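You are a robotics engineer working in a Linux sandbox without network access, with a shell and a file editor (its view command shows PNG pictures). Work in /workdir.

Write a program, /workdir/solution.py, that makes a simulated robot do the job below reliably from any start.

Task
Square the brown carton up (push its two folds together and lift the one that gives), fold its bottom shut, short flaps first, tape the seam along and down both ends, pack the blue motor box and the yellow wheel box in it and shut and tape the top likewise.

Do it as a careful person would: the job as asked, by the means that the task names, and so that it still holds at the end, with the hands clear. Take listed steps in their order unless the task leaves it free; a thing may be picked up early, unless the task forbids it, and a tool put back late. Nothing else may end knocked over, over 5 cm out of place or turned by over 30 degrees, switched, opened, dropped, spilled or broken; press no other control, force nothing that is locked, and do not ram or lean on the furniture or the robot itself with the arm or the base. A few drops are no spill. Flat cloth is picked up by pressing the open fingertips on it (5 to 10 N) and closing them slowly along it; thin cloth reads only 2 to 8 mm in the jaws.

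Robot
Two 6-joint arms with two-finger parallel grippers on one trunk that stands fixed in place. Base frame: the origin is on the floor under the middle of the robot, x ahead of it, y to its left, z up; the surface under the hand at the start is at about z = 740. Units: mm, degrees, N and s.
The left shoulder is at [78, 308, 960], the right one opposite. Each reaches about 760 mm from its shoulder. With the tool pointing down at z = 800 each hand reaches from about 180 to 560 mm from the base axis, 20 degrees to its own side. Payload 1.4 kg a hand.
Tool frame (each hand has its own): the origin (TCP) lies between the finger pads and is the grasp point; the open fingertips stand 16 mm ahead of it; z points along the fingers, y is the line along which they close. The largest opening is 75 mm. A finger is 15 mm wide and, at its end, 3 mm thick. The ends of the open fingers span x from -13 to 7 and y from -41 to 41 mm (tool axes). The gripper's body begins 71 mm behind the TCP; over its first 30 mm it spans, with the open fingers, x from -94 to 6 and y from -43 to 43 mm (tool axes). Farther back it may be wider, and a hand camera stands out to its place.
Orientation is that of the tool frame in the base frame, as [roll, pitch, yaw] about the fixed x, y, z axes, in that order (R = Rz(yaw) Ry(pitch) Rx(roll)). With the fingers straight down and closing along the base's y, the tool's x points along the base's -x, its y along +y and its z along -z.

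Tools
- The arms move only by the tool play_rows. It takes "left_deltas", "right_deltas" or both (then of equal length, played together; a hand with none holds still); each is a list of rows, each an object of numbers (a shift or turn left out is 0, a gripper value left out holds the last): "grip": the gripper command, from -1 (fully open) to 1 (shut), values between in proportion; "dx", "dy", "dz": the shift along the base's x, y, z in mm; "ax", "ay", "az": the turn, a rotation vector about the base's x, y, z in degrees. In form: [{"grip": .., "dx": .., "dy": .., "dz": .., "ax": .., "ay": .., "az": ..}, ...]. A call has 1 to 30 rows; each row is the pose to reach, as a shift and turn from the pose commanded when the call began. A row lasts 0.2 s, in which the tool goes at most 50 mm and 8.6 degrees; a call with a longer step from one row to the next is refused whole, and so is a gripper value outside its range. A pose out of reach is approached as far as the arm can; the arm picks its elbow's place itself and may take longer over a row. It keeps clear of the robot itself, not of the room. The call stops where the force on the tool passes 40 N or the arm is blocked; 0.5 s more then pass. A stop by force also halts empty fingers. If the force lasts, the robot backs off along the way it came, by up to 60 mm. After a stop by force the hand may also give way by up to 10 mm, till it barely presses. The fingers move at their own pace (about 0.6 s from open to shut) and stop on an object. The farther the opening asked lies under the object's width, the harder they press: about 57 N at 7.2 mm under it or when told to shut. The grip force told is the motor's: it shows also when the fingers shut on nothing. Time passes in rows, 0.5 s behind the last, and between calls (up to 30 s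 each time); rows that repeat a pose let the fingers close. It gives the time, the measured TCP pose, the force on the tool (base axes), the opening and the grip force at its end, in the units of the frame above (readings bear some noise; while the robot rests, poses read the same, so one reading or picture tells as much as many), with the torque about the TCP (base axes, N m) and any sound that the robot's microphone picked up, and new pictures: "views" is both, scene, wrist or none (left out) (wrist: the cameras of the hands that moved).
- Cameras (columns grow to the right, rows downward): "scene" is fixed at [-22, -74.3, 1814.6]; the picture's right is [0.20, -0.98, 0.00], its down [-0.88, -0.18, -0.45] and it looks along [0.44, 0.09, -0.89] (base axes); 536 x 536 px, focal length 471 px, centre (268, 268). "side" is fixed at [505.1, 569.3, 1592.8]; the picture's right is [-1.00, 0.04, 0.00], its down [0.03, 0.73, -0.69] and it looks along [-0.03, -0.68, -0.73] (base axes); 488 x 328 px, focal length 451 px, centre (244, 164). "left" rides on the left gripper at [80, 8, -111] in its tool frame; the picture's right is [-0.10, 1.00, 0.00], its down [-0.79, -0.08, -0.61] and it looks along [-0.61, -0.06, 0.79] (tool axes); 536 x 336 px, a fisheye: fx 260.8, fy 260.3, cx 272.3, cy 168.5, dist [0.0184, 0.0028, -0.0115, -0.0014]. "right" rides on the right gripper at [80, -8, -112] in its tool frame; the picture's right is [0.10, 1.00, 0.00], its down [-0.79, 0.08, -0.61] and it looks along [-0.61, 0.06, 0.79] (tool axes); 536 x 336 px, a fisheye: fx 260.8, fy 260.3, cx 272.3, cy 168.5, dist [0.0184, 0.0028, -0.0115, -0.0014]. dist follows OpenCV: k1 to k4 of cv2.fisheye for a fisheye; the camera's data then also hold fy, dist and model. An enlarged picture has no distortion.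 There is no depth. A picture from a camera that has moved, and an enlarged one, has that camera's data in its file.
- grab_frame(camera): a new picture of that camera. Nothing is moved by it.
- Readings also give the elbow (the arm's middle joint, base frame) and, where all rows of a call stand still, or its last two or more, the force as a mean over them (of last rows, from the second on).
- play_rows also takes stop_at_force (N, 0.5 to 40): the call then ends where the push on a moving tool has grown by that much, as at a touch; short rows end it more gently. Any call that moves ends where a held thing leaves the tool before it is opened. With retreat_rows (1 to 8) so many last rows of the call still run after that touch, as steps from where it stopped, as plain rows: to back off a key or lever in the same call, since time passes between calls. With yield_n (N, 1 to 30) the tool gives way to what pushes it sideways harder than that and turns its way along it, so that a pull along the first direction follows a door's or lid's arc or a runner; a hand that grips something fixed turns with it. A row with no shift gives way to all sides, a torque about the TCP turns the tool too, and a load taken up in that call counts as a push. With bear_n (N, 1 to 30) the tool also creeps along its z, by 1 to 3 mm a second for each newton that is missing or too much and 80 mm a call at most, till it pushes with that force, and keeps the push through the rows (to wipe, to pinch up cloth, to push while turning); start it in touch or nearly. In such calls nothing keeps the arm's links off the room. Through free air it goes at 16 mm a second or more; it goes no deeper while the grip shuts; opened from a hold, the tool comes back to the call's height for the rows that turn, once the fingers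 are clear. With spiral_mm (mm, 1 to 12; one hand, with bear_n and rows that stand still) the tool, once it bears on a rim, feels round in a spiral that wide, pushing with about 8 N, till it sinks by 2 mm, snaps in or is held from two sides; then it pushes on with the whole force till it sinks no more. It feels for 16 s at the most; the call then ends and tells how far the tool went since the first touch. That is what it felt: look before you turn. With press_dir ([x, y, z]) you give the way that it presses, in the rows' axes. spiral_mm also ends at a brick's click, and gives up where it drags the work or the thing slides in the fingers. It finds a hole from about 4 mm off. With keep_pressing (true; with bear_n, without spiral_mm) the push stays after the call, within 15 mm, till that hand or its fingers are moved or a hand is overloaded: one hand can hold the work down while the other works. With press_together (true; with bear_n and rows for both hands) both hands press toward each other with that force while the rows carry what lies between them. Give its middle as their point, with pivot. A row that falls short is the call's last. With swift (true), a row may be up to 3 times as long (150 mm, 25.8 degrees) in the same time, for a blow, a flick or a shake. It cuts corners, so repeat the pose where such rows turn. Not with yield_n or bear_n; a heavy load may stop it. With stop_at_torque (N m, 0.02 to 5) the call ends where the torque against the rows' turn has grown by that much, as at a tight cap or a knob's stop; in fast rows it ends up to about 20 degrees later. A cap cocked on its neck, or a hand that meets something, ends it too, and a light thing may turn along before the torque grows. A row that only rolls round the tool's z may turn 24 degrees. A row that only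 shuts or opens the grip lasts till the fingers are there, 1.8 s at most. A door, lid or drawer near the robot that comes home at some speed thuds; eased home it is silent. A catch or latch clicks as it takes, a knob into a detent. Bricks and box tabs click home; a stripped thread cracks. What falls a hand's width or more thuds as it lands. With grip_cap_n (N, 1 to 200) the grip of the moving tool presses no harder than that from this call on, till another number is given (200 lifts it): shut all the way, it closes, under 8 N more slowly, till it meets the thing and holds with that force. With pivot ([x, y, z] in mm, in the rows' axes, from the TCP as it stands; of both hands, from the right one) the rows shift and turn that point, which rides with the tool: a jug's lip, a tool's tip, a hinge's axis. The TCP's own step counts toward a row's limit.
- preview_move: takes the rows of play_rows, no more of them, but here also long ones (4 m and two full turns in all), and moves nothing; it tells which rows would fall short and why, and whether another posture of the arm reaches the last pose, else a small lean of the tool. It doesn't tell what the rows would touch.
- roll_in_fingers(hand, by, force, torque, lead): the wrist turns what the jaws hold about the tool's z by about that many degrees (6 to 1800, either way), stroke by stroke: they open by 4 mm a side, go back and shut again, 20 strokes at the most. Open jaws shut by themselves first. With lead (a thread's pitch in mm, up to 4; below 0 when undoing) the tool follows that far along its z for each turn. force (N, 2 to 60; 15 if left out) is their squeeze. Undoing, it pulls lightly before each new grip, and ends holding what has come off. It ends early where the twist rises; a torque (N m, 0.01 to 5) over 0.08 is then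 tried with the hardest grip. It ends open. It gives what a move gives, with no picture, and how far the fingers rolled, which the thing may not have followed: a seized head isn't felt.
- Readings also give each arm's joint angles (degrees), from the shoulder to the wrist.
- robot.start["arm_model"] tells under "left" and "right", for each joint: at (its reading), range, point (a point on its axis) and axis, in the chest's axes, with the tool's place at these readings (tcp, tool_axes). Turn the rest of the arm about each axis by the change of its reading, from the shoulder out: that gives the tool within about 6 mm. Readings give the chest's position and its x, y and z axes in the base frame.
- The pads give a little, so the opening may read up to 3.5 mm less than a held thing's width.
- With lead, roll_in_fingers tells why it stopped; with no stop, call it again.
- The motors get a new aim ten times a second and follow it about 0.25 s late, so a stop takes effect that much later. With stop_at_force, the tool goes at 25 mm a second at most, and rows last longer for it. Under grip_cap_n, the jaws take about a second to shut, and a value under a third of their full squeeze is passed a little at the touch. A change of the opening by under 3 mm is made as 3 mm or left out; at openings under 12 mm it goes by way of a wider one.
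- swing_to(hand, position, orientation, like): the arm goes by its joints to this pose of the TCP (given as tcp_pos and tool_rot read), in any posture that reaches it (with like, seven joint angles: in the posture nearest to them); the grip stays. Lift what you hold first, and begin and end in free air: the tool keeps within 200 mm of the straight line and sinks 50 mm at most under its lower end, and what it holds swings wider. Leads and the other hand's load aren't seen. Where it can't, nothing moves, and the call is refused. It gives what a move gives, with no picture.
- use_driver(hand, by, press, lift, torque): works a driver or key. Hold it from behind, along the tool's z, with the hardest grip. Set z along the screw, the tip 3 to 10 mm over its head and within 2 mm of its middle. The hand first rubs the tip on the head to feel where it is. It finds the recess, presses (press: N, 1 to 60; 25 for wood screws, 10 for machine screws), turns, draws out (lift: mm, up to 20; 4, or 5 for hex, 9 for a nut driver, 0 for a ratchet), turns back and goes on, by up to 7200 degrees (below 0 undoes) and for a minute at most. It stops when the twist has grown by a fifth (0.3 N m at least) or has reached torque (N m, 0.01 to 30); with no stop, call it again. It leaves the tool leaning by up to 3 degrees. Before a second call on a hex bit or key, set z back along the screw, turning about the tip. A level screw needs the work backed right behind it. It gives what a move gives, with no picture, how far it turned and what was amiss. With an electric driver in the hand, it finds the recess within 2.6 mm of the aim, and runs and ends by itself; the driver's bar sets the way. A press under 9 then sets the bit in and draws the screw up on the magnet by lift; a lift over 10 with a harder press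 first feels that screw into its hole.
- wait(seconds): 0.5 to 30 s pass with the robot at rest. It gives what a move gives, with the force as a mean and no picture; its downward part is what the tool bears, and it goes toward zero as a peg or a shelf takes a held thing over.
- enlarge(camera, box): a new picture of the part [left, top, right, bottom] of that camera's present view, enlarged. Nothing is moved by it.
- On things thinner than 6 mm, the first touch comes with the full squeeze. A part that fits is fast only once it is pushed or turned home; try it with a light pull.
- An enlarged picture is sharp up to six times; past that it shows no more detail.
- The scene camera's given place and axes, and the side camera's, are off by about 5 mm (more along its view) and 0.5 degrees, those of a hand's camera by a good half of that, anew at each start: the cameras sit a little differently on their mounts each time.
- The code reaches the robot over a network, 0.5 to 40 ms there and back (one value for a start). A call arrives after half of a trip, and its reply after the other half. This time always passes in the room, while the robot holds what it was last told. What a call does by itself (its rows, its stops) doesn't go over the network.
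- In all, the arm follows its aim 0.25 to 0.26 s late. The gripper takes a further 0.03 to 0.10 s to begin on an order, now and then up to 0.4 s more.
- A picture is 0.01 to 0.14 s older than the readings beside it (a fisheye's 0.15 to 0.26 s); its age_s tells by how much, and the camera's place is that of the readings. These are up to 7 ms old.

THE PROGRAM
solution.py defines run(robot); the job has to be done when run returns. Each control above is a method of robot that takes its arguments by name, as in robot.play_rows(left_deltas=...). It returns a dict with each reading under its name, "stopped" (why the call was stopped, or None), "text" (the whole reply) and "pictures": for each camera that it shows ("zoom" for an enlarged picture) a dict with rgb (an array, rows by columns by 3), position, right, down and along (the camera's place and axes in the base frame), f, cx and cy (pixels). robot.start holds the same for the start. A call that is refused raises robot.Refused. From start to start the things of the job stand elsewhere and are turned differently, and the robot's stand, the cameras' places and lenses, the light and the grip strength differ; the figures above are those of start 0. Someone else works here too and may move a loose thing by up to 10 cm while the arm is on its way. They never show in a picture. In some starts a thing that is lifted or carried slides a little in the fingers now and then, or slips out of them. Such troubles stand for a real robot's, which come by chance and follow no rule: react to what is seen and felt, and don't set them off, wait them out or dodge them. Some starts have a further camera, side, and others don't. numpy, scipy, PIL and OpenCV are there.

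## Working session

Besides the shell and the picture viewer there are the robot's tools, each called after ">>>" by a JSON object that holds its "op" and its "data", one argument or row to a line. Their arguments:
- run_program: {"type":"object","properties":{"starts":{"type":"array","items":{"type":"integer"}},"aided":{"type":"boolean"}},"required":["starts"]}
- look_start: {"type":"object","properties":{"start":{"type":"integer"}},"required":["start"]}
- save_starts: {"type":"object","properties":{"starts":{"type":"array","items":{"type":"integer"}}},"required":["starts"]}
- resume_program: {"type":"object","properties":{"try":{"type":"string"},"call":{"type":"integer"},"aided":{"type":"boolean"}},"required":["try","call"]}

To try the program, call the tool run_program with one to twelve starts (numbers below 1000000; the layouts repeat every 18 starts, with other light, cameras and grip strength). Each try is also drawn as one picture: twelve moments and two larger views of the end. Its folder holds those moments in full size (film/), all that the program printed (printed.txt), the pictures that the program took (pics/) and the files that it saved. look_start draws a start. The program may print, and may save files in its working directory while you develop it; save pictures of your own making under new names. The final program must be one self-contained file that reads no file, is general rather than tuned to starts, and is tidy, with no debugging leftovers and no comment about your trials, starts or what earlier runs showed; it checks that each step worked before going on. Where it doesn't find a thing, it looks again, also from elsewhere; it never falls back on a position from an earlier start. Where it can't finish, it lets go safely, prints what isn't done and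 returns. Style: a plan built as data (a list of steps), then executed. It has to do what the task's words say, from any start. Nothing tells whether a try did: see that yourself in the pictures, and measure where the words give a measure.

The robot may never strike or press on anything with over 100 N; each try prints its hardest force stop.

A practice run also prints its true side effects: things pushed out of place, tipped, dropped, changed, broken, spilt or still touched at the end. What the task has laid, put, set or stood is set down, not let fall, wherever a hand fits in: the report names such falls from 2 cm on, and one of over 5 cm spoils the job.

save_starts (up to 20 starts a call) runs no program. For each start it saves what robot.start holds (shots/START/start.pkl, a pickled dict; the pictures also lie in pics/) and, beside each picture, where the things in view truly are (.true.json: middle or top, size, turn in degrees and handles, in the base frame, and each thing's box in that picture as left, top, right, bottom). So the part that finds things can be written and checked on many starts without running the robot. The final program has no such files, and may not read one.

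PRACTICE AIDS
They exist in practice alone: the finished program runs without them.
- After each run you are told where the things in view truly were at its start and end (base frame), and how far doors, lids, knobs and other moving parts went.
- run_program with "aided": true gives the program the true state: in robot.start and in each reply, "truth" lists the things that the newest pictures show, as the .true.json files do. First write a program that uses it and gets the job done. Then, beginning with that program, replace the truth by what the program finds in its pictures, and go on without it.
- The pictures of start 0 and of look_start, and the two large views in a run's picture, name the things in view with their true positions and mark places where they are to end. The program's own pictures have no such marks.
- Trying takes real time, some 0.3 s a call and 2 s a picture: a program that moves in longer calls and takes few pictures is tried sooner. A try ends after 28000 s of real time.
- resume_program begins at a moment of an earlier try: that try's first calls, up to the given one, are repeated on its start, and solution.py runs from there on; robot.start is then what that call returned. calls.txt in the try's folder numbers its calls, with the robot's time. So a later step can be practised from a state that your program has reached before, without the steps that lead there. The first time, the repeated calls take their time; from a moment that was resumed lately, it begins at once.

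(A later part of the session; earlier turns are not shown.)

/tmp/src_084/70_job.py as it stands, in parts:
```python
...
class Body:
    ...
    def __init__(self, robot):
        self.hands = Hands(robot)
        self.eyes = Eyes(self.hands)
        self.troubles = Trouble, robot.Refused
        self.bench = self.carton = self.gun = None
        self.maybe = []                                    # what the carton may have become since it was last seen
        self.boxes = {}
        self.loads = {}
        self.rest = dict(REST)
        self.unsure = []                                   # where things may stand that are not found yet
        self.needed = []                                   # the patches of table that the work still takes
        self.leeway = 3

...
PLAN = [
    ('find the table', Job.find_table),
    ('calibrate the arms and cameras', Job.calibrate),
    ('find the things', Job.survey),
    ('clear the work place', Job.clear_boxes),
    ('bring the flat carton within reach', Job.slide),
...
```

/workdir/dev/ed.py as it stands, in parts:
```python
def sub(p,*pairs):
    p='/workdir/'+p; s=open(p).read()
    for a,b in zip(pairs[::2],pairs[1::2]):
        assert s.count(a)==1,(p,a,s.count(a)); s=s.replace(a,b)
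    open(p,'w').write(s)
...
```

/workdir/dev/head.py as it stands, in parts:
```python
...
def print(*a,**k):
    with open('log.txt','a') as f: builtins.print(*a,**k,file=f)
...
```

```bash
cd /workdir && python - <<'E'
import ast,re,collections,tokenize,io
src=open('solution.py').read(); t=ast.parse(src)
names=collections.Counter(re.findall(r'[A-Za-z_]\w*',src))
defs=set()
for n in ast.walk(t):
    if isinstance(n,(ast.FunctionDef,ast.ClassDef)): defs.add(n.name)
for n in t.body:
    if isinstance(n,ast.Assign):
        for x in ast.walk(n.targets[0]):
            if isinstance(x,ast.Name): defs.add(x.id)
print('unused:',[d for d in defs if names[d]<2 and d not in('run','__init__')])
for f in ast.walk(t):
    if isinstance(f,ast.FunctionDef):
        st={x.id for x in ast.walk(f) if isinstance(x,ast.Name) and isinstance(x.ctx,ast.Store)}|{a.arg for a in f.args.args}
        ld={x.id for x in ast.walk(f) if isinstance(x,ast.Name) and isinstance(x.ctx,ast.Load)}
        u=[v for v in st-ld if v not in('_','self')]
        if u: print('unused local',f.name,u)
print('long lines',[(i+1,len(l)) for i,l in enumerate(src.split('\n')) if len(l)>130])
print('prints',[l.strip() for l in src.split('\n') if 'print(' in l])
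E
cat src/58_eyes.py; grep -n "^ *#\|  # " src/5[056]*.py src/10*.py | cut -d: -f3- | cut -c1-170
```

```text
unused: []
long lines []
prints ["print(f'Could not {title}: {trouble}.')", "print('Not done: ' + '; '.join(title for title, *_ in PLAN[k:]) + '.')", "print('The carton is packed, shut and taped.')"]
class Eyes:
    """Takes pictures, and puts their cameras where they truly are."""

    def __init__(self, hands):
        self.hands = hands
        self.askew = np.zeros(6)
        self.seats = {hand: np.zeros(6) for hand in SIDE}

    def shoot(self, name):
        """A picture as it comes, with the readings that go with it."""
        hands = self.hands
        return (name, hands.robot.grab_frame(camera=name)['pictures'][name],
                {hand: (hands.angles(hand) - OFFSETS[hand], hands.width(hand)) for hand in SIDE})

    def develop(self, name, camera, arms):
        if name in SIDE:
            q = arms[name][0]
            camera = true_view(camera, chain(name, q), chain(name, q + OFFSETS[name]), self.seats[name])
        else:
            camera = carried(camera, self.askew[:3], turn(self.askew[3:]), camera['position'])
        screens = [corners(solid._replace(half=solid.half + 10)) for solid in TRUNK[:1] + TRUNK[2:]]
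        return Picture(camera, screens + [part for hand, (q, width) in arms.items()
                                          for part in arm_parts(hand, q + OFFSETS[hand], width)])

    def look(self, *names):
        return [self.develop(*self.shoot(name)) for name in names]

    def zoom(self, scene, points):
        """The part of the scene camera's picture that holds some points, enlarged."""
        pixels = np.clip(project(scene.camera, points), 0, scene.layers.shape[1::-1])
        box = [int(edge) for edge in (*pixels.min(0), *pixels.max(0))]
        camera = self.hands.robot.enlarge(camera='scene', box=box)['pictures']['zoom']
        return Picture(dict(camera, **{key: scene.camera[key] for key in POSE}), scene.screens)


# ------------------------------------------------------------------------------------------- things
HALF_LONG, HALF_WIDE, CARD, FLAP = 120.0, 85.0, 4.0, 86.0     # inside, to the hinges
WALL = 94.0                                                    # between a short wall's two hinges
# A hold on the carton's two end walls: the middle between the hands, the carton's yaw, the tools' spin.
# The tape gun in its own frame: x from the handle to the head, z along the roll's axle.
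BOSS = TABLE + 53                                              # height of the finger tips on the roll's boss
    # From the table's middle, to the left and back: back wall, left wall, its shelf and brackets, cabinet.
# -------------------------------------------------------------------------------------------- sight
# Range of hues, and the strength of colour at which a paint begins.
# The leaflet's eight drawings: from the middle of its foot to the right and up, half width, half height.
# -------------------------------------------------------------------------------------- calibration
# The joints read some degrees off, and the cameras sit a little askew. Both errors are measured by
# following the leaflet's print from the scene camera's picture into pictures of the hands' cameras.
# ----------------------------------------------------------------------------------------- geometry
# Lengths are in mm, angles in degrees and forces in N, all in the base frame.
```

```bash
cd /workdir && python - <<'E'
exec(open('dev/ed.py').read())
s=open('src/10_geometry.py').read()
open('src/10_geometry.py','w').write('''"""Squares a flat carton up, folds and tapes its bottom, packs two boxes in it, and folds and tapes its top.

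The job is the list PLAN at the end of this file. Each step looks where the things are, plans its strokes on
a model of the arms and the room, plays them, and checks the result before the next step begins.
"""
'''+s)
sub('src/70_job.py',"        self.troubles = Trouble, robot.Refused\n","        self.troubles = Trouble, robot.Refused, ValueError  # the last comes from a search with nothing to choose\n")
E
rm -rf /tmp/src_084 && cp -r src /tmp/src_084; bash dev/mk2.sh 17 && python -m py_compile solution.py
```

```text
(no output)
```

>>> {"op": "run_program", "data": {
  "starts": [91,93,94,95,101,103,104,105,107,96,100],
  "aided": true
}}

```text
start 91: the program ran to its end; ended at 1323 s after 635 calls; force stops 1, the hardest at 52 N; side effects: none; picture: runs/084_start91/film.png
truly, at the start (base frame, mm): brown carton middle [507.0, -263.0, 742.0], turned -132.0 degrees; blue motor box middle [625.0, -92.0, 764.0], turned -8.0 degrees; brown carton inside top [474.0, -233.0, 828.0], turned -132.0 degrees; yellow wheel box middle [694.0, 45.0, 760.0], turned 60.0 degrees; brown carton back bottom flap middle [324.0, -326.0, 752.0], turned to 0.0 degrees (shut 90.0, open 0.0); brown carton right bottom flap middle [303.0, -355.0, 745.0], turned to -0.0 degrees (shut 90.0, open 0.0); brown carton back wall middle [393.0, -389.0, 752.0], turned to 178.0 degrees (shut 90.0, open 0.0); brown carton front bottom flap middle [438.0, -200.0, 742.0], turned to 0.0 degrees (shut 90.0, open 0.0); brown carton left bottom flap middle [464.0, -177.0, 749.0], turned to 0.0 degrees (shut 90.0, open 0.0); brown carton left wall middle [531.0, -237.0, 749.0], turned to 2.0 degrees (shut 90.0, open 0.0); brown carton back top flap middle [463.0, -452.0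, 752.0], turned to 0.0 degrees (shut 90.0, open 0.0); brown carton front top flap middle [577.0, -326.0, 742.0], turned to 0.0 degrees (shut 90.0, open 0.0); brown carton left top flap middle [597.0, -297.0, 749.0], turned to 0.0 degrees (shut 90.0, open 0.0)
truly, at the end (base frame, mm): brown carton middle [565.0, -76.0, 792.0], turned -47.0 degrees; blue motor box middle [529.0, -89.0, 770.0], turned 134.0 degrees; brown carton inside top [502.0, -135.0, 748.0], turned -47.0 degrees; yellow wheel box middle [479.0, -133.0, 766.0], turned 133.0 degrees; brown carton back wall middle [441.0, -197.0, 792.0], turned to 91.1 degrees (shut 90.0, open 0.0); brown carton back top flap middle [472.0, -168.0, 843.0], turned to 90.2 degrees (shut 90.0, open 0.0); red tape gun middle [298.0, -642.0, 769.0], turned -45.0 degrees; brown carton right top flap middle [556.0, -194.0, 839.0], turned to 90.6 degrees (shut 90.0, open 0.0); brown carton left top flap middle [449.0, -79.0, 839.0], turned to 89.9 degrees (shut 90.0, open 0.0); brown carton back bottom flap middle [472.0, -168.0, 742.0], turned to 90.0 degrees (shut 90.0, open 0.0); brown carton right wall middle [586.0, -225.0, 792.0], turned to 88.9 degrees (shut 90.0, open 0.0); brown carton left wall middle [419.0, -48.0, 792.0], turned to 88.9 degrees (shut 90.0, open 0.0); brown carton front top flap middle [533.0, -105.0, 843.0], turned to 90.2 degrees (shut 90.0, open 0.0); leaflet middle [668.0, -462.0, 873.0], turned -135.0 degrees; brown carton right bottom flap middle [556.0, -194.0, 745.0], turned to 89.7 degrees (shut 90.0, open 0.0)
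truly, parts that move: brown carton back bottom flap turns from 90 (shut) to 0 (open) degrees: 0 at the start, 0 to 90.3 on the way, 90 at the end; brown carton right bottom flap turns from 90 (shut) to 0 (open) degrees: -0 at the start, -0 to 150.4 on the way, 89.7 at the end; brown carton back wall turns from 90 (shut) to 0 (open) degrees: 178 at the start, 45 to 178 on the way, 91.1 at the end; brown carton front bottom flap turns from 90 (shut) to 0 (open) degrees: 0 at the start, 0 to 90.3 on the way, 90 at the end; brown carton left bottom flap turns from 90 (shut) to 0 (open) degrees: 0 at the start, 0 to 144.9 on the way, 89.7 at the end; brown carton left wall turns from 90 (shut) to 0 (open) degrees: 2 at the start, 2 to 135.1 on the way, 88.9 at the end; brown carton back top flap turns from 90 (shut) to 0 (open) degrees: 0 at the start, -1.3 to 90.3 on the way, 90.2 at the end; brown carton front top flap turns from 90 (shut) to 0 (open) degrees: 0 at the start, -0.3 to 90.3 on the way, 90.2 at the end
[635] end t=1323

start 93: the program ran to its end; ended at 1353 s after 650 calls; force stops 0; side effects: none; picture: runs/084_start93/film.png
truly, at the start (base frame, mm): brown carton middle [383.0, 92.0, 742.0], turned -109.0 degrees; blue motor box middle [518.0, 289.0, 764.0], turned 74.0 degrees; brown carton inside top [341.0, 107.0, 828.0], turned -109.0 degrees; yellow wheel box middle [270.0, 397.0, 760.0], turned 15.0 degrees; red tape gun middle [401.0, -357.0, 769.0], turned 24.0 degrees; brown carton left bottom flap middle [309.0, 155.0, 749.0], turned to 0.0 degrees (shut 90.0, open 0.0); brown carton right top flap middle [402.0, -131.0, 745.0], turned to -0.0 degrees (shut 90.0, open 0.0); brown carton left wall middle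 [395.0, 126.0, 749.0], turned to 2.0 degrees (shut 90.0, open 0.0); brown carton right wall middle [317.0, -102.0, 745.0], turned to 2.0 degrees (shut 90.0, open 0.0); brown carton front bottom flap middle [294.0, 123.0, 742.0], turned to 0.0 degrees (shut 90.0, open 0.0); brown carton back top flap middle [417.0, -99.0, 752.0], turned to 0.0 degrees (shut 90.0, open 0.0); brown carton back wall middle [328.0, -68.0, 752.0], turned to 178.0 degrees (shut 90.0, open 0.0); brown carton right bottom flap middle [232.0, -73.0, 745.0], turned to -0.0 degrees (shut 90.0, open 0.0); brown carton left top flap middle [480.0, 96.0, 749.0], turned to 0.0 degrees (shut 90.0, open 0.0); brown carton back bottom flap middle [239.0, -38.0, 752.0], turned to 0.0 degrees (shut 90.0, open 0.0); brown carton front top flap middle [472.0, 62.0, 742.0], turned to 0.0 degrees (shut 90.0, open 0.0)
truly, at the end (base frame, mm): brown carton middle [464.0, -58.0, 792.0], turned -52.0 degrees; blue motor box middle [429.0, -73.0, 770.0], turned 130.0 degrees; brown carton inside top [395.0, -111.0, 748.0], turned -52.0 degrees; yellow wheel box middle [374.0, -110.0, 766.0], turned -52.0 degrees; red tape gun middle [405.0, -362.0, 769.0], turned 27.0 degrees; brown carton left wall middle [322.0, -17.0, 792.0], turned to 87.8 degrees (shut 90.0, open 0.0); brown carton left top flap middle [350.0, -50.0, 839.0], turned to 90.0 degrees (shut 90.0, open 0.0); brown carton back top flap middle [365.0, -143.0, 843.0], turned to 90.2 degrees (shut 90.0, open 0.0); brown carton back wall middle [331.0, -169.0, 792.0], turned to 92.2 degrees (shut 90.0, open 0.0); brown carton right top flap middle [444.0, -177.0, 837.0], turned to 92.2 degrees (shut 90.0, open 0.0); brown carton right wall middle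 [472.0, -210.0, 792.0], turned to 87.8 degrees (shut 90.0, open 0.0); brown carton front top flap middle [430.0, -84.0, 843.0], turned to 90.3 degrees (shut 90.0, open 0.0); brown carton left bottom flap middle [350.0, -50.0, 745.0], turned to 89.7 degrees (shut 90.0, open 0.0)
truly, parts that move: brown carton left bottom flap turns from 90 (shut) to 0 (open) degrees: 0 at the start, 0 to 153.3 on the way, 89.7 at the end; brown carton right top flap turns from 90 (shut) to 0 (open) degrees: -0 at the start, -0.3 to 152.2 on the way, 92.2 at the end; brown carton left wall turns from 90 (shut) to 0 (open) degrees: 2 at the start, 2 to 135 on the way, 87.8 at the end; brown carton right wall turns from 90 (shut) to 0 (open) degrees: 2 at the start, 2 to 135 on the way, 87.8 at the end; brown carton front bottom flap turns from 90 (shut) to 0 (open) degrees: 0 at the start, -0.5 to 90.4 on the way, 90 at the end; brown carton back top flap turns from 90 (shut) to 0 (open) degrees: 0 at the start, -2.1 to 90.3 on the way, 90.2 at the end; brown carton back wall turns from 90 (shut) to 0 (open) degrees: 178 at the start, 45 to 178 on the way, 92.2 at the end; brown carton right bottom flap turns from 90 (shut) to 0 (open) degrees: -0 at the start, -0.1 to 150.8 on the way, 89.8 at the end
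[650] end t=1353

start 94: the program ran to its end; ended at 1904 s after 881 calls; force stops 0; side effects: none; picture: runs/084_start94/film.png
truly, at the start (base frame, mm): brown carton middle [260.0, 2.0, 742.0], turned -67.0 degrees; blue motor box middle [407.0, 360.0, 764.0], turned -66.0 degrees; brown carton inside top [219.0, -15.0, 828.0], turned -67.0 degrees; yellow wheel box middle [312.0, 227.0, 760.0], turned -31.0 degrees; brown carton left wall middle [246.0, 34.0, 749.0], turned to 2.0 degrees (shut 90.0, open 0.0); brown carton left top flap middle [329.0, 70.0, 749.0], turned to 0.0 degrees (shut 90.0, open 0.0); brown carton front top flap middle [346.0, 39.0, 742.0], turned to 0.0 degrees (shut 90.0, open 0.0); brown carton left bottom flap middle [163.0, -1.0, 749.0], turned to 0.0 degrees (shut 90.0, open 0.0); brown carton front bottom flap middle [173.0, -35.0, 742.0], turned to 0.0 degrees (shut 90.0, open 0.0); brown carton back wall middle [327.0, -154.0, 752.0], turned to 178.0 degrees (shut 90.0, open 0.0); brown carton back top flap middle [413.0, -117.0, 752.0], turned to 0.0 degrees (shut 90.0, open 0.0); brown carton back bottom flap middle [240.0, -191.0, 752.0], turned to 0.0 degrees (shut 90.0, open 0.0); brown carton right wall middle [340.0, -187.0, 745.0], turned to 2.0 degrees (shut 90.0, open 0.0); brown carton right top flap middle [423.0, -151.0, 745.0], turned to -0.0 degrees (shut 90.0, open 0.0); brown carton right bottom flap middle [258.0, -222.0, 745.0], turned to -0.0 degrees (shut 90.0, open 0.0); leaflet middle [595.0, -90.0, 873.0], turned -88.0 degrees
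truly, at the end (base frame, mm): brown carton middle [415.0, -137.0, 792.0], turned -59.0 degrees; blue motor box middle [379.0, -145.0, 770.0], turned -57.0 degrees; brown carton inside top [341.0, -181.0, 748.0], turned -59.0 degrees; yellow wheel box middle [320.0, -175.0, 766.0], turned -59.0 degrees; red tape gun middle [367.0, -418.0, 769.0], turned 11.0 degrees; brown carton back wall middle [268.0, -229.0, 792.0], turned to 91.1 degrees (shut 90.0, open 0.0); brown carton right top flap middle [381.0, -251.0, 839.0], turned to 90.8 degrees (shut 90.0, open 0.0); brown carton right wall middle [404.0, -287.0, 792.0], turned to 88.9 degrees (shut 90.0, open 0.0); brown carton back top flap middle [305.0, -207.0, 843.0], turned to 90.2 degrees (shut 90.0, open 0.0); brown carton right bottom flap middle [381.0, -251.0, 745.0], turned to 89.8 degrees (shut 90.0, open 0.0); brown carton back bottom flap middle [305.0, -207.0, 742.0], turned to 90.0 degrees (shut 90.0, open 0.0); brown carton left wall middle [279.0, -78.0, 792.0], turned to 88.9 degrees (shut 90.0, open 0.0); brown carton left top flap middle [302.0, -115.0, 839.0], turned to 90.0 degrees (shut 90.0, open 0.0); brown carton front top flap middle [378.0, -159.0, 843.0], turned to 90.2 degrees (shut 90.0, open 0.0); brown carton front bottom flap middle [378.0, -159.0, 742.0], turned to 90.0 degrees (shut 90.0, open 0.0)
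truly, parts that move: brown carton left wall turns from 90 (shut) to 0 (open) degrees: 2 at the start, 2 to 135.1 on the way, 88.9 at the end; brown carton left top flap turns from 90 (shut) to 0 (open) degrees: 0 at the start, -0.6 to 118.3 on the way, 90 at the end; brown carton front top flap turns from 90 (shut) to 0 (open) degrees: 0 at the start, -0.7 to 90.3 on the way, 90.2 at the end; brown carton left bottom flap turns from 90 (shut) to 0 (open) degrees: 0 at the start, 0 to 155.3 on the way, 89.7 at the end; brown carton front bottom flap turns from 90 (shut) to 0 (open) degrees: 0 at the start, -1.3 to 90.5 on the way, 90 at the end; brown carton back wall turns from 90 (shut) to 0 (open) degrees: 178 at the start, 45 to 178 on the way, 91.1 at the end; brown carton back top flap turns from 90 (shut) to 0 (open) degrees: 0 at the start, -1 to 90.3 on the way, 90.2 at the end; brown carton back bottom flap turns from 90 (shut) to 0 (open) degrees: 0 at the start, 0 to 90.4 on the way, 90 at the end
[881] end t=1904

start 95: the program ran to its end; ended at 1333 s after 636 calls; force stops 0; side effects: none; picture: runs/084_start95/film.png
truly, at the start (base frame, mm): brown carton middle [435.0, -173.0, 742.0], turned -135.0 degrees; blue motor box middle [675.0, 42.0, 764.0], turned 145.0 degrees; brown carton inside top [403.0, -142.0, 828.0], turned -135.0 degrees; yellow wheel box middle [694.0, -146.0, 760.0], turned -107.0 degrees; brown carton back bottom flap middle [248.0, -227.0, 752.0], turned to 0.0 degrees (shut 90.0, open 0.0); brown carton right bottom flap middle [226.0, -255.0, 745.0], turned to -0.0 degrees (shut 90.0, open 0.0); brown carton back wall middle [315.0, -293.0, 752.0], turned to 178.0 degrees (shut 90.0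, open 0.0); brown carton front bottom flap middle [369.0, -107.0, 742.0], turned to 0.0 degrees (shut 90.0, open 0.0); brown carton left bottom flap middle [396.0, -85.0, 749.0], turned to 0.0 degrees (shut 90.0, open 0.0); brown carton left wall middle [460.0, -148.0, 749.0], turned to 2.0 degrees (shut 90.0, open 0.0); brown carton back top flap middle [381.0, -360.0, 752.0], turned to 0.0 degrees (shut 90.0, open 0.0); brown carton front top flap middle [501.0, -240.0, 742.0], turned to 0.0 degrees (shut 90.0, open 0.0); brown carton left top flap middle [523.0, -212.0, 749.0], turned to 0.0 degrees (shut 90.0, open 0.0); red tape gun middle [147.0, -495.0, 769.0], turned -35.0 degrees; leaflet middle [586.0, -445.0, 873.0], turned -135.0 degrees
truly, at the end (base frame, mm): brown carton middle [529.0, 18.0, 792.0], turned -42.0 degrees; blue motor box middle [504.0, -1.0, 770.0], turned -41.0 degrees; brown carton inside top [471.0, -47.0, 748.0], turned -42.0 degrees; yellow wheel box middle [462.0, -54.0, 765.0], turned -41.0 degrees; red tape gun middle [143.0, -500.0, 769.0], turned -37.0 degrees; brown carton left wall middle [382.0, 32.0, 792.0], turned to 87.9 degrees (shut 90.0, open 0.0); brown carton left top flap middle [416.0, 5.0, 839.0], turned to 89.9 degrees (shut 90.0, open 0.0); leaflet middle [586.0, -445.0, 873.0], turned -135.0 degrees; brown carton front top flap middle [500.0, -14.0, 843.0], turned to 90.2 degrees (shut 90.0, open 0.0); brown carton left bottom flap middle [416.0, 5.0, 745.0], turned to 89.7 degrees (shut 90.0, open 0.0); brown carton back wall middle [418.0, -115.0, 792.0], turned to 92.1 degrees (shut 90.0, open 0.0); brown carton back top flap middle [447.0, -83.0, 843.0], turned to 90.2 degrees (shut 90.0, open 0.0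)
truly, parts that move: brown carton back bottom flap turns from 90 (shut) to 0 (open) degrees: 0 at the start, 0 to 90.3 on the way, 90 at the end; brown carton right bottom flap turns from 90 (shut) to 0 (open) degrees: -0 at the start, -0.1 to 153.7 on the way, 89.8 at the end; brown carton back wall turns from 90 (shut) to 0 (open) degrees: 178 at the start, 45 to 178 on the way, 92.1 at the end; brown carton front bottom flap turns from 90 (shut) to 0 (open) degrees: 0 at the start, -0.6 to 90.3 on the way, 90 at the end; brown carton left bottom flap turns from 90 (shut) to 0 (open) degrees: 0 at the start, -0.7 to 150.4 on the way, 89.7 at the end; brown carton left wall turns from 90 (shut) to 0 (open) degrees: 2 at the start, 2 to 135 on the way, 87.9 at the end; brown carton back top flap turns from 90 (shut) to 0 (open) degrees: 0 at the start, -1.1 to 90.3 on the way, 90.2 at the end; brown carton front top flap turns from 90 (shut) to 0 (open) degrees: 0 at the start, 0 to 90.3 on the way, 90.2 at the end
[636] end t=1333

start 101: the program ran to its end; ended at 1987 s after 961 calls; force stops 0; side effects: none; picture: runs/084_start101/film.png
truly, at the start (base frame, mm): brown carton middle [285.0, -114.0, 742.0], turned -130.0 degrees; blue motor box middle [506.0, 4.0, 764.0], turned -145.0 degrees; brown carton inside top [251.0, -86.0, 828.0], turned -130.0 degrees; yellow wheel box middle [434.0, 81.0, 760.0], turned -8.0 degrees; leaflet middle [498.0, -383.0, 873.0], turned -135.0 degrees; brown carton front top flap middle [357.0, -175.0, 742.0], turned to 0.0 degrees (shut 90.0, open 0.0); brown carton back top flap middle [247.0, -305.0, 752.0], turned to 0.0 degrees (shut 90.0, open 0.0); brown carton left top flap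 middle [376.0, -145.0, 749.0], turned to 0.0 degrees (shut 90.0, open 0.0); brown carton back wall middle [176.0, -245.0, 752.0], turned to 178.0 degrees (shut 90.0, open 0.0); brown carton left wall middle [307.0, -88.0, 749.0], turned to 2.0 degrees (shut 90.0, open 0.0); brown carton front bottom flap middle [213.0, -54.0, 742.0], turned to 0.0 degrees (shut 90.0, open 0.0); brown carton left bottom flap middle [239.0, -30.0, 749.0], turned to 0.0 degrees (shut 90.0, open 0.0); brown carton back bottom flap middle [104.0, -184.0, 752.0], turned to 0.0 degrees (shut 90.0, open 0.0); red tape gun middle [31.0, -442.0, 769.0], turned -47.0 degrees
truly, at the end (base frame, mm): brown carton middle [521.0, 53.0, 792.0], turned -36.0 degrees; blue motor box middle [499.0, 29.0, 771.0], turned -36.0 degrees; brown carton inside top [470.0, -17.0, 748.0], turned -36.0 degrees; yellow wheel box middle [459.0, -24.0, 766.0], turned 144.0 degrees; leaflet middle [498.0, -383.0, 873.0], turned -135.0 degrees; red tape gun middle [52.0, -418.0, 769.0], turned -99.0 degrees; brown carton left top flap middle [410.0, 28.0, 839.0], turned to 90.0 degrees (shut 90.0, open 0.0); brown carton left wall middle [374.0, 52.0, 792.0], turned to 87.7 degrees (shut 90.0, open 0.0); brown carton back wall middle [424.0, -91.0, 792.0], turned to 92.3 degrees (shut 90.0, open 0.0); brown carton back top flap middle [450.0, -56.0, 843.0], turned to 90.2 degrees (shut 90.0, open 0.0); brown carton front top flap middle [495.0, 18.0, 843.0], turned to 90.2 degrees (shut 90.0, open 0.0); brown carton left bottom flap middle [410.0, 28.0, 745.0], turned to 89.7 degrees (shut 90.0, open 0.0); brown carton right top flap middle [535.0, -66.0, 838.0], turned to 92.1 degrees (shut 90.0, open 0.0)
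truly, parts that move: brown carton front top flap turns from 90 (shut) to 0 (open) degrees: 0 at the start, 0 to 90.3 on the way, 90.2 at the end; brown carton back top flap turns from 90 (shut) to 0 (open) degrees: 0 at the start, -0.7 to 90.3 on the way, 90.2 at the end; brown carton left top flap turns from 90 (shut) to 0 (open) degrees: 0 at the start, 0 to 112.3 on the way, 90 at the end; brown carton back wall turns from 90 (shut) to 0 (open) degrees: 178 at the start, 45 to 178 on the way, 92.3 at the end; brown carton left wall turns from 90 (shut) to 0 (open) degrees: 2 at the start, 2 to 135 on the way, 87.7 at the end; brown carton front bottom flap turns from 90 (shut) to 0 (open) degrees: 0 at the start, -0.5 to 90.3 on the way, 90 at the end; brown carton left bottom flap turns from 90 (shut) to 0 (open) degrees: 0 at the start, 0 to 152.8 on the way, 89.7 at the end; brown carton back bottom flap turns from 90 (shut) to 0 (open) degrees: 0 at the start, -1.6 to 90.3 on the way, 90 at the end
[961] end t=1988

start 103: the program ran to its end; ended at 1259 s after 612 calls; force stops 0; side effects: none; picture: runs/084_start103/film.png
truly, at the start (base frame, mm): brown carton middle [351.0, 121.0, 742.0], turned -82.0 degrees; blue motor box middle [336.0, 425.0, 764.0], turned 148.0 degrees; brown carton inside top [307.0, 114.0, 828.0], turned -82.0 degrees; yellow wheel box middle [579.0, 337.0, 760.0], turned -21.0 degrees; brown carton back bottom flap middle [283.0, -61.0, 752.0], turned to 0.0 degrees (shut 90.0, open 0.0); brown carton back wall middle [375.0, -47.0, 752.0], turned to 178.0 degrees (shut 90.0, open 0.0); brown carton front bottom flap middle [258.0, 107.0, 742.0], turned to 0.0 degrees (shut 90.0, open 0.0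); brown carton left bottom flap middle [257.0, 143.0, 749.0], turned to 0.0 degrees (shut 90.0, open 0.0); brown carton left wall middle [346.0, 156.0, 749.0], turned to 2.0 degrees (shut 90.0, open 0.0); brown carton back top flap middle [468.0, -33.0, 752.0], turned to 0.0 degrees (shut 90.0, open 0.0); brown carton front top flap middle [444.0, 135.0, 742.0], turned to 0.0 degrees (shut 90.0, open 0.0); brown carton left top flap middle [435.0, 169.0, 749.0], turned to 0.0 degrees (shut 90.0, open 0.0); leaflet middle [697.0, 55.0, 873.0], turned -90.0 degrees
truly, at the end (base frame, mm): brown carton middle [483.0, 16.0, 792.0], turned -42.0 degrees; blue motor box middle [446.0, -1.0, 770.0], turned 146.0 degrees; brown carton inside top [425.0, -49.0, 748.0], turned -42.0 degrees; yellow wheel box middle [405.0, -51.0, 766.0], turned -41.0 degrees; brown carton left top flap middle [370.0, 2.0, 839.0], turned to 90.0 degrees (shut 90.0, open 0.0); brown carton left wall middle [336.0, 30.0, 792.0], turned to 87.7 degrees (shut 90.0, open 0.0); red tape gun middle [476.0, -371.0, 769.0], turned 34.0 degrees; brown carton front top flap middle [454.0, -17.0, 843.0], turned to 90.3 degrees (shut 90.0, open 0.0); brown carton back top flap middle [401.0, -86.0, 843.0], turned to 90.2 degrees (shut 90.0, open 0.0); brown carton left bottom flap middle [370.0, 2.0, 745.0], turned to 89.7 degrees (shut 90.0, open 0.0); brown carton back wall middle [372.0, -118.0, 792.0], turned to 92.3 degrees (shut 90.0, open 0.0); brown carton right top flap middle [485.0, -105.0, 838.0], turned to 91.4 degrees (shut 90.0, open 0.0)
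truly, parts that move: brown carton back bottom flap turns from 90 (shut) to 0 (open) degrees: 0 at the start, -1.5 to 90.3 on the way, 90 at the end; brown carton back wall turns from 90 (shut) to 0 (open) degrees: 178 at the start, 45 to 178 on the way, 92.3 at the end; brown carton front bottom flap turns from 90 (shut) to 0 (open) degrees: 0 at the start, -1.4 to 90.3 on the way, 90 at the end; brown carton left bottom flap turns from 90 (shut) to 0 (open) degrees: 0 at the start, 0 to 149.3 on the way, 89.7 at the end; brown carton left wall turns from 90 (shut) to 0 (open) degrees: 2 at the start, 2 to 135 on the way, 87.7 at the end; brown carton back top flap turns from 90 (shut) to 0 (open) degrees: 0 at the start, -1.2 to 90.3 on the way, 90.2 at the end; brown carton front top flap turns from 90 (shut) to 0 (open) degrees: 0 at the start, -0.1 to 90.3 on the way, 90.3 at the end; brown carton left top flap turns from 90 (shut) to 0 (open) degrees: 0 at the start, -0.8 to 113 on the way, 90 at the end
[612] end t=1259

start 104: the program ran to its end; ended at 1992 s after 1060 calls; force stops 1, the hardest at 40 N; side effects: none; picture: runs/084_start104/film.png
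truly, at the start (base frame, mm): brown carton middle [293.0, -173.0, 742.0], turned -135.0 degrees; blue motor box middle [461.0, -76.0, 764.0], turned 36.0 degrees; brown carton inside top [262.0, -142.0, 828.0], turned -135.0 degrees; yellow wheel box middle [556.0, 36.0, 760.0], turned 117.0 degrees; leaflet middle [445.0, -445.0, 873.0], turned -135.0 degrees; brown carton front top flap middle [360.0, -240.0, 742.0], turned to 0.0 degrees (shut 90.0, open 0.0); brown carton left top flap middle [382.0, -212.0, 749.0], turned to 0.0 degrees (shut 90.0, open 0.0); brown carton back top flap middle [240.0, -360.0, 752.0], turned to 0.0 degrees (shut 90.0, open 0.0); brown carton left wall middle [318.0, -148.0, 749.0], turned to 2.0 degrees (shut 90.0, open 0.0); brown carton back wall middle [173.0, -293.0, 752.0], turned to 178.0 degrees (shut 90.0, open 0.0); brown carton left bottom flap middle [255.0, -85.0, 749.0], turned to 0.0 degrees (shut 90.0, open 0.0); brown carton front bottom flap middle [227.0, -107.0, 742.0], turned to 0.0 degrees (shut 90.0, open 0.0); brown carton back bottom flap middle [107.0, -227.0, 752.0], turned to 0.0 degrees (shut 90.0, open 0.0); red tape gun middle [6.0, -495.0, 769.0], turned -35.0 degrees
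truly, at the end (base frame, mm): brown carton middle [563.0, -53.0, 792.0], turned -100.0 degrees; blue motor box middle [533.0, -41.0, 770.0], turned 78.0 degrees; brown carton inside top [477.0, -38.0, 748.0], turned -100.0 degrees; yellow wheel box middle [465.0, -31.0, 766.0], turned -99.0 degrees; leaflet middle [445.0, -445.0, 873.0], turned -135.0 degrees; brown carton right top flap middle [456.0, -160.0, 882.0], turned to 1.5 degrees (shut 90.0, open 0.0); brown carton left top flap middle [497.0, 78.0, 882.0], turned to 1.4 degrees (shut 90.0, open 0.0); brown carton back top flap middle [395.0, -30.0, 886.0], turned to 6.4 degrees (shut 90.0, open 0.0); brown carton right wall middle [456.0, -161.0, 792.0], turned to 87.8 degrees (shut 90.0, open 0.0); brown carton left wall middle [497.0, 79.0, 792.0], turned to 87.8 degrees (shut 90.0, open 0.0); red tape gun middle [101.0, -589.0, 769.0], turned -17.0 degrees; brown carton back wall middle [391.0, -29.0, 792.0], turned to 92.2 degrees (shut 90.0, open 0.0); brown carton right bottom flap middle [462.0, -118.0, 745.0], turned to 89.7 degrees (shut 90.0, open 0.0); brown carton left bottom flap middle [491.0, 36.0, 745.0], turned to 89.7 degrees (shut 90.0, open 0.0); brown carton front top flap middle [563.0, -53.0, 886.0], turned to -0.1 degrees (shut 90.0, open 0.0)
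truly, parts that move: brown carton front top flap turns from 90 (shut) to 0 (open) degrees: 0 at the start, -8.9 to 8.8 on the way, -0.1 at the end; brown carton left top flap turns from 90 (shut) to 0 (open) degrees: 0 at the start, -0.1 to 2.3 on the way, 1.4 at the end; brown carton back top flap turns from 90 (shut) to 0 (open) degrees: 0 at the start, 0 to 17.3 on the way, 6.4 at the end; brown carton left wall turns from 90 (shut) to 0 (open) degrees: 2 at the start, 2 to 135 on the way, 87.8 at the end; brown carton back wall turns from 90 (shut) to 0 (open) degrees: 178 at the start, 45 to 178 on the way, 92.2 at the end; brown carton left bottom flap turns from 90 (shut) to 0 (open) degrees: 0 at the start, 0 to 147.1 on the way, 89.7 at the end; brown carton front bottom flap turns from 90 (shut) to 0 (open) degrees: 0 at the start, -2 to 90.3 on the way, 90 at the end; brown carton back bottom flap turns from 90 (shut) to 0 (open) degrees: 0 at the start, -2.3 to 90.4 on the way, 90 at the end
GAVE UP in 13

start 105: the program ran to its end; ended at 1318 s after 627 calls; force stops 0; side effects: none; picture: runs/084_start105/film.png
truly, at the start (base frame, mm): blue motor box middle [746.0, -37.0, 764.0], turned -169.0 degrees; brown carton inside top [439.0, -106.0, 828.0], turned -135.0 degrees; yellow wheel box middle [548.0, 137.0, 760.0], turned 106.0 degrees; red tape gun middle [183.0, -460.0, 769.0], turned -35.0 degrees; brown carton right top flap middle [389.0, -346.0, 745.0], turned to -0.0 degrees (shut 90.0, open 0.0); brown carton right wall middle [325.0, -283.0, 745.0], turned to 2.0 degrees (shut 90.0, open 0.0); brown carton back top flap middle [417.0, -324.0, 752.0], turned to 0.0 degrees (shut 90.0, open 0.0); brown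 carton back wall middle [350.0, -258.0, 752.0], turned to 178.0 degrees (shut 90.0, open 0.0); brown carton right bottom flap middle [262.0, -219.0, 745.0], turned to -0.0 degrees (shut 90.0, open 0.0); brown carton back bottom flap middle [284.0, -192.0, 752.0], turned to 0.0 degrees (shut 90.0, open 0.0); leaflet middle [621.0, -409.0, 873.0], turned -135.0 degrees
truly, at the end (base frame, mm): brown carton middle [527.0, 4.0, 792.0], turned -43.0 degrees; blue motor box middle [496.0, -18.0, 770.0], turned -43.0 degrees; brown carton inside top [468.0, -59.0, 748.0], turned -43.0 degrees; yellow wheel box middle [451.0, -65.0, 766.0], turned -43.0 degrees; red tape gun middle [179.0, -462.0, 769.0], turned -36.0 degrees; brown carton left wall middle [381.0, 22.0, 792.0], turned to 87.7 degrees (shut 90.0, open 0.0); brown carton left top flap middle [414.0, -7.0, 839.0], turned to 90.0 degrees (shut 90.0, open 0.0); brown carton front top flap middle [498.0, -28.0, 843.0], turned to 90.3 degrees (shut 90.0, open 0.0); brown carton left bottom flap middle [414.0, -7.0, 745.0], turned to 89.7 degrees (shut 90.0, open 0.0); leaflet middle [621.0, -409.0, 873.0], turned -135.0 degrees; brown carton back top flap middle [443.0, -96.0, 843.0], turned to 90.2 degrees (shut 90.0, open 0.0)
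truly, parts that move: brown carton right top flap turns from 90 (shut) to 0 (open) degrees: -0 at the start, -0.1 to 150.6 on the way, 91.3 at the end; brown carton right wall turns from 90 (shut) to 0 (open) degrees: 2 at the start, 2 to 135 on the way, 87.7 at the end; brown carton back top flap turns from 90 (shut) to 0 (open) degrees: 0 at the start, -1 to 90.3 on the way, 90.2 at the end; brown carton back wall turns from 90 (shut) to 0 (open) degrees: 178 at the start, 45 to 178 on the way, 92.3 at the end; brown carton right bottom flap turns from 90 (shut) to 0 (open) degrees: -0 at the start, -0.1 to 151.9 on the way, 89.7 at the end; brown carton back bottom flap turns from 90 (shut) to 0 (open) degrees: 0 at the start, 0 to 90.3 on the way, 90 at the end; brown carton left bottom flap turns from 90 (shut) to 0 (open) degrees: 0 at the start, 0 to 153 on the way, 89.7 at the end; brown carton front bottom flap turns from 90 (shut) to 0 (open) degrees: 0 at the start, -0.6 to 90.3 on the way, 90 at the end
[627] end t=1318

start 107: the program ran to its end; ended at 1254 s after 597 calls; force stops 0; side effects: none; picture: runs/084_start107/film.png
truly, at the start (base frame, mm): brown carton middle [355.0, 100.0, 742.0], turned -92.0 degrees; blue motor box middle [532.0, 264.0, 764.0], turned -93.0 degrees; brown carton inside top [311.0, 102.0, 828.0], turned -92.0 degrees; yellow wheel box middle [556.0, 453.0, 760.0], turned -66.0 degrees; red tape gun middle [545.0, -336.0, 769.0], turned -3.0 degrees; brown carton right wall middle [347.0, -105.0, 745.0], turned to 2.0 degrees (shut 90.0, open 0.0); brown carton right bottom flap middle [257.0, -101.0, 745.0], turned to -0.0 degrees (shut 90.0, open 0.0); brown carton right top flap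 middle [437.0, -108.0, 745.0], turned to -0.0 degrees (shut 90.0, open 0.0); brown carton back wall middle [348.0, -70.0, 752.0], turned to 178.0 degrees (shut 90.0, open 0.0); brown carton back bottom flap middle [254.0, -66.0, 752.0], turned to 0.0 degrees (shut 90.0, open 0.0); brown carton back top flap middle [442.0, -74.0, 752.0], turned to 0.0 degrees (shut 90.0, open 0.0)
truly, at the end (base frame, mm): brown carton middle [501.0, 46.0, 792.0], turned -37.0 degrees; blue motor box middle [470.0, 24.0, 770.0], turned 150.0 degrees; brown carton inside top [448.0, -24.0, 748.0], turned -37.0 degrees; yellow wheel box middle [431.0, -30.0, 766.0], turned -37.0 degrees; brown carton left top flap middle [389.0, 23.0, 839.0], turned to 90.0 degrees (shut 90.0, open 0.0); brown carton left wall middle [353.0, 48.0, 792.0], turned to 87.8 degrees (shut 90.0, open 0.0); brown carton front top flap middle [474.0, 11.0, 843.0], turned to 90.3 degrees (shut 90.0, open 0.0); brown carton left bottom flap middle [389.0, 23.0, 745.0], turned to 89.7 degrees (shut 90.0, open 0.0); brown carton back wall middle [401.0, -97.0, 792.0], turned to 92.2 degrees (shut 90.0, open 0.0); brown carton back top flap middle [427.0, -62.0, 843.0], turned to 90.1 degrees (shut 90.0, open 0.0); red tape gun middle [544.0, -337.0, 769.0], turned -1.0 degrees
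truly, parts that move: brown carton right wall turns from 90 (shut) to 0 (open) degrees: 2 at the start, 2 to 135.1 on the way, 87.8 at the end; brown carton right bottom flap turns from 90 (shut) to 0 (open) degrees: -0 at the start, -0 to 152.3 on the way, 89.7 at the end; brown carton right top flap turns from 90 (shut) to 0 (open) degrees: -0 at the start, -0 to 151.1 on the way, 91.6 at the end; brown carton back wall turns from 90 (shut) to 0 (open) degrees: 178 at the start, 45 to 178 on the way, 92.2 at the end; brown carton back bottom flap turns from 90 (shut) to 0 (open) degrees: 0 at the start, -0.2 to 90.3 on the way, 90 at the end; brown carton back top flap turns from 90 (shut) to 0 (open) degrees: 0 at the start, -2.3 to 90.3 on the way, 90.1 at the end; brown carton left bottom flap turns from 90 (shut) to 0 (open) degrees: 0 at the start, 0 to 149.8 on the way, 89.7 at the end; brown carton left wall turns from 90 (shut) to 0 (open) degrees: 2 at the start, 2 to 135.1 on the way, 87.8 at the end
[597] end t=1254

start 96: the program ran to its end; ended at 1305 s after 637 calls; force stops 0; side effects: none; picture: runs/084_start96/film.png
truly, at the start (base frame, mm): brown carton middle [506.0, -244.0, 742.0], turned -135.0 degrees; blue motor box middle [684.0, -140.0, 764.0], turned -2.0 degrees; brown carton inside top [474.0, -212.0, 828.0], turned -135.0 degrees; yellow wheel box middle [595.0, -11.0, 760.0], turned -154.0 degrees; brown carton back bottom flap middle [319.0, -298.0, 752.0], turned to 0.0 degrees (shut 90.0, open 0.0); brown carton right bottom flap middle [297.0, -325.0, 745.0], turned to -0.0 degrees (shut 90.0, open 0.0); brown carton back wall middle [385.0, -364.0, 752.0], turned to 178.0 degrees (shut 90.0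, open 0.0); brown carton front bottom flap middle [439.0, -178.0, 742.0], turned to 0.0 degrees (shut 90.0, open 0.0); brown carton left bottom flap middle [467.0, -156.0, 749.0], turned to 0.0 degrees (shut 90.0, open 0.0); brown carton back top flap middle [452.0, -430.0, 752.0], turned to 0.0 degrees (shut 90.0, open 0.0); brown carton left wall middle [530.0, -219.0, 749.0], turned to 2.0 degrees (shut 90.0, open 0.0); red tape gun middle [218.0, -566.0, 769.0], turned -35.0 degrees; brown carton front top flap middle [572.0, -310.0, 742.0], turned to 0.0 degrees (shut 90.0, open 0.0); brown carton left top flap middle [594.0, -283.0, 749.0], turned to 0.0 degrees (shut 90.0, open 0.0)
truly, at the end (base frame, mm): brown carton middle [557.0, -90.0, 792.0], turned -47.0 degrees; blue motor box middle [516.0, -106.0, 770.0], turned 132.0 degrees; brown carton inside top [494.0, -149.0, 748.0], turned -47.0 degrees; yellow wheel box middle [469.0, -151.0, 766.0], turned -48.0 degrees; red tape gun middle [210.0, -569.0, 769.0], turned -34.0 degrees; brown carton back top flap middle [461.0, -178.0, 843.0], turned to 90.2 degrees (shut 90.0, open 0.0); brown carton back wall middle [430.0, -208.0, 792.0], turned to 89.9 degrees (shut 90.0, open 0.0); brown carton left wall middle [411.0, -60.0, 792.0], turned to 90.1 degrees (shut 90.0, open 0.0); brown carton left top flap middle [440.0, -91.0, 839.0], turned to 90.0 degrees (shut 90.0, open 0.0); brown carton right top flap middle [547.0, -206.0, 838.0], turned to 91.2 degrees (shut 90.0, open 0.0)
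truly, parts that move: brown carton back bottom flap turns from 90 (shut) to 0 (open) degrees: 0 at the start, 0 to 90.3 on the way, 90 at the end; brown carton right bottom flap turns from 90 (shut) to 0 (open) degrees: -0 at the start, -0 to 153.3 on the way, 89.7 at the end; brown carton back wall turns from 90 (shut) to 0 (open) degrees: 178 at the start, 45 to 178 on the way, 89.9 at the end; brown carton front bottom flap turns from 90 (shut) to 0 (open) degrees: 0 at the start, -0.8 to 90.3 on the way, 90 at the end; brown carton left bottom flap turns from 90 (shut) to 0 (open) degrees: 0 at the start, 0 to 139.5 on the way, 89.7 at the end; brown carton back top flap turns from 90 (shut) to 0 (open) degrees: 0 at the start, -1 to 90.5 on the way, 90.2 at the end; brown carton left wall turns from 90 (shut) to 0 (open) degrees: 2 at the start, 2 to 135.1 on the way, 90.1 at the end; brown carton front top flap turns from 90 (shut) to 0 (open) degrees: 0 at the start, -0.6 to 90.3 on the way, 90.3 at the end
[637] end t=1305

start 100: the program ran to its end; ended at 1419 s after 681 calls; force stops 0; side effects: none; picture: runs/084_start100/film.png
truly, at the start (base frame, mm): blue motor box middle [629.0, -71.0, 764.0], turned -54.0 degrees; brown carton inside top [297.0, -106.0, 828.0], turned -135.0 degrees; yellow wheel box middle [393.0, 88.0, 760.0], turned 136.0 degrees; brown carton back top flap middle [275.0, -324.0, 752.0], turned to 0.0 degrees (shut 90.0, open 0.0); brown carton back wall middle [209.0, -258.0, 752.0], turned to 178.0 degrees (shut 90.0, open 0.0); leaflet middle [480.0, -409.0, 873.0], turned -135.0 degrees; brown carton front top flap middle [395.0, -204.0, 742.0], turned to 0.0 degrees (shut 90.0, open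 0.0); brown carton left bottom flap middle [290.0, -49.0, 749.0], turned to 0.0 degrees (shut 90.0, open 0.0); brown carton left top flap middle [417.0, -177.0, 749.0], turned to 0.0 degrees (shut 90.0, open 0.0); brown carton front bottom flap middle [262.0, -72.0, 742.0], turned to 0.0 degrees (shut 90.0, open 0.0); brown carton left wall middle [354.0, -113.0, 749.0], turned to 2.0 degrees (shut 90.0, open 0.0); brown carton back bottom flap middle [142.0, -192.0, 752.0], turned to 0.0 degrees (shut 90.0, open 0.0); red tape gun middle [41.0, -460.0, 769.0], turned -35.0 degrees
truly, at the end (base frame, mm): brown carton middle [500.0, 50.0, 792.0], turned -37.0 degrees; blue motor box middle [476.0, 31.0, 770.0], turned 141.0 degrees; brown carton inside top [448.0, -19.0, 748.0], turned -37.0 degrees; yellow wheel box middle [436.0, -22.0, 766.0], turned -37.0 degrees; leaflet middle [480.0, -409.0, 873.0], turned -135.0 degrees; red tape gun middle [37.0, -462.0, 769.0], turned -33.0 degrees; brown carton left top flap middle [389.0, 28.0, 839.0], turned to 90.0 degrees (shut 90.0, open 0.0); brown carton left wall middle [353.0, 53.0, 792.0], turned to 87.8 degrees (shut 90.0, open 0.0); brown carton back wall middle [400.0, -92.0, 792.0], turned to 92.2 degrees (shut 90.0, open 0.0); brown carton back top flap middle [427.0, -58.0, 843.0], turned to 90.2 degrees (shut 90.0, open 0.0); brown carton front top flap middle [474.0, 16.0, 843.0], turned to 90.3 degrees (shut 90.0, open 0.0); brown carton right top flap middle [512.0, -70.0, 837.0], turned to 92.3 degrees (shut 90.0, open 0.0); brown carton left bottom flap middle [389.0, 28.0, 745.0], turned to 89.7 degrees (shut 90.0, open 0.0); brown carton back bottom flap middle [427.0, -58.0, 742.0], turned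 to 90.0 degrees (shut 90.0, open 0.0); brown carton right wall middle [547.0, -95.0, 792.0], turned to 87.8 degrees (shut 90.0, open 0.0)
truly, parts that move: brown carton back top flap turns from 90 (shut) to 0 (open) degrees: 0 at the start, -1 to 90.3 on the way, 90.2 at the end; brown carton back wall turns from 90 (shut) to 0 (open) degrees: 178 at the start, 45 to 178 on the way, 92.2 at the end; brown carton front top flap turns from 90 (shut) to 0 (open) degrees: 0 at the start, 0 to 90.3 on the way, 90.3 at the end; brown carton left bottom flap turns from 90 (shut) to 0 (open) degrees: 0 at the start, 0 to 148.6 on the way, 89.7 at the end; brown carton left top flap turns from 90 (shut) to 0 (open) degrees: 0 at the start, 0 to 111.2 on the way, 90 at the end; brown carton front bottom flap turns from 90 (shut) to 0 (open) degrees: 0 at the start, -0.9 to 90.3 on the way, 90 at the end; brown carton left wall turns from 90 (shut) to 0 (open) degrees: 2 at the start, 2 to 135 on the way, 87.8 at the end; brown carton back bottom flap turns from 90 (shut) to 0 (open) degrees: 0 at the start, 0 to 90.3 on the way, 90 at the end
[681] end t=1419
```

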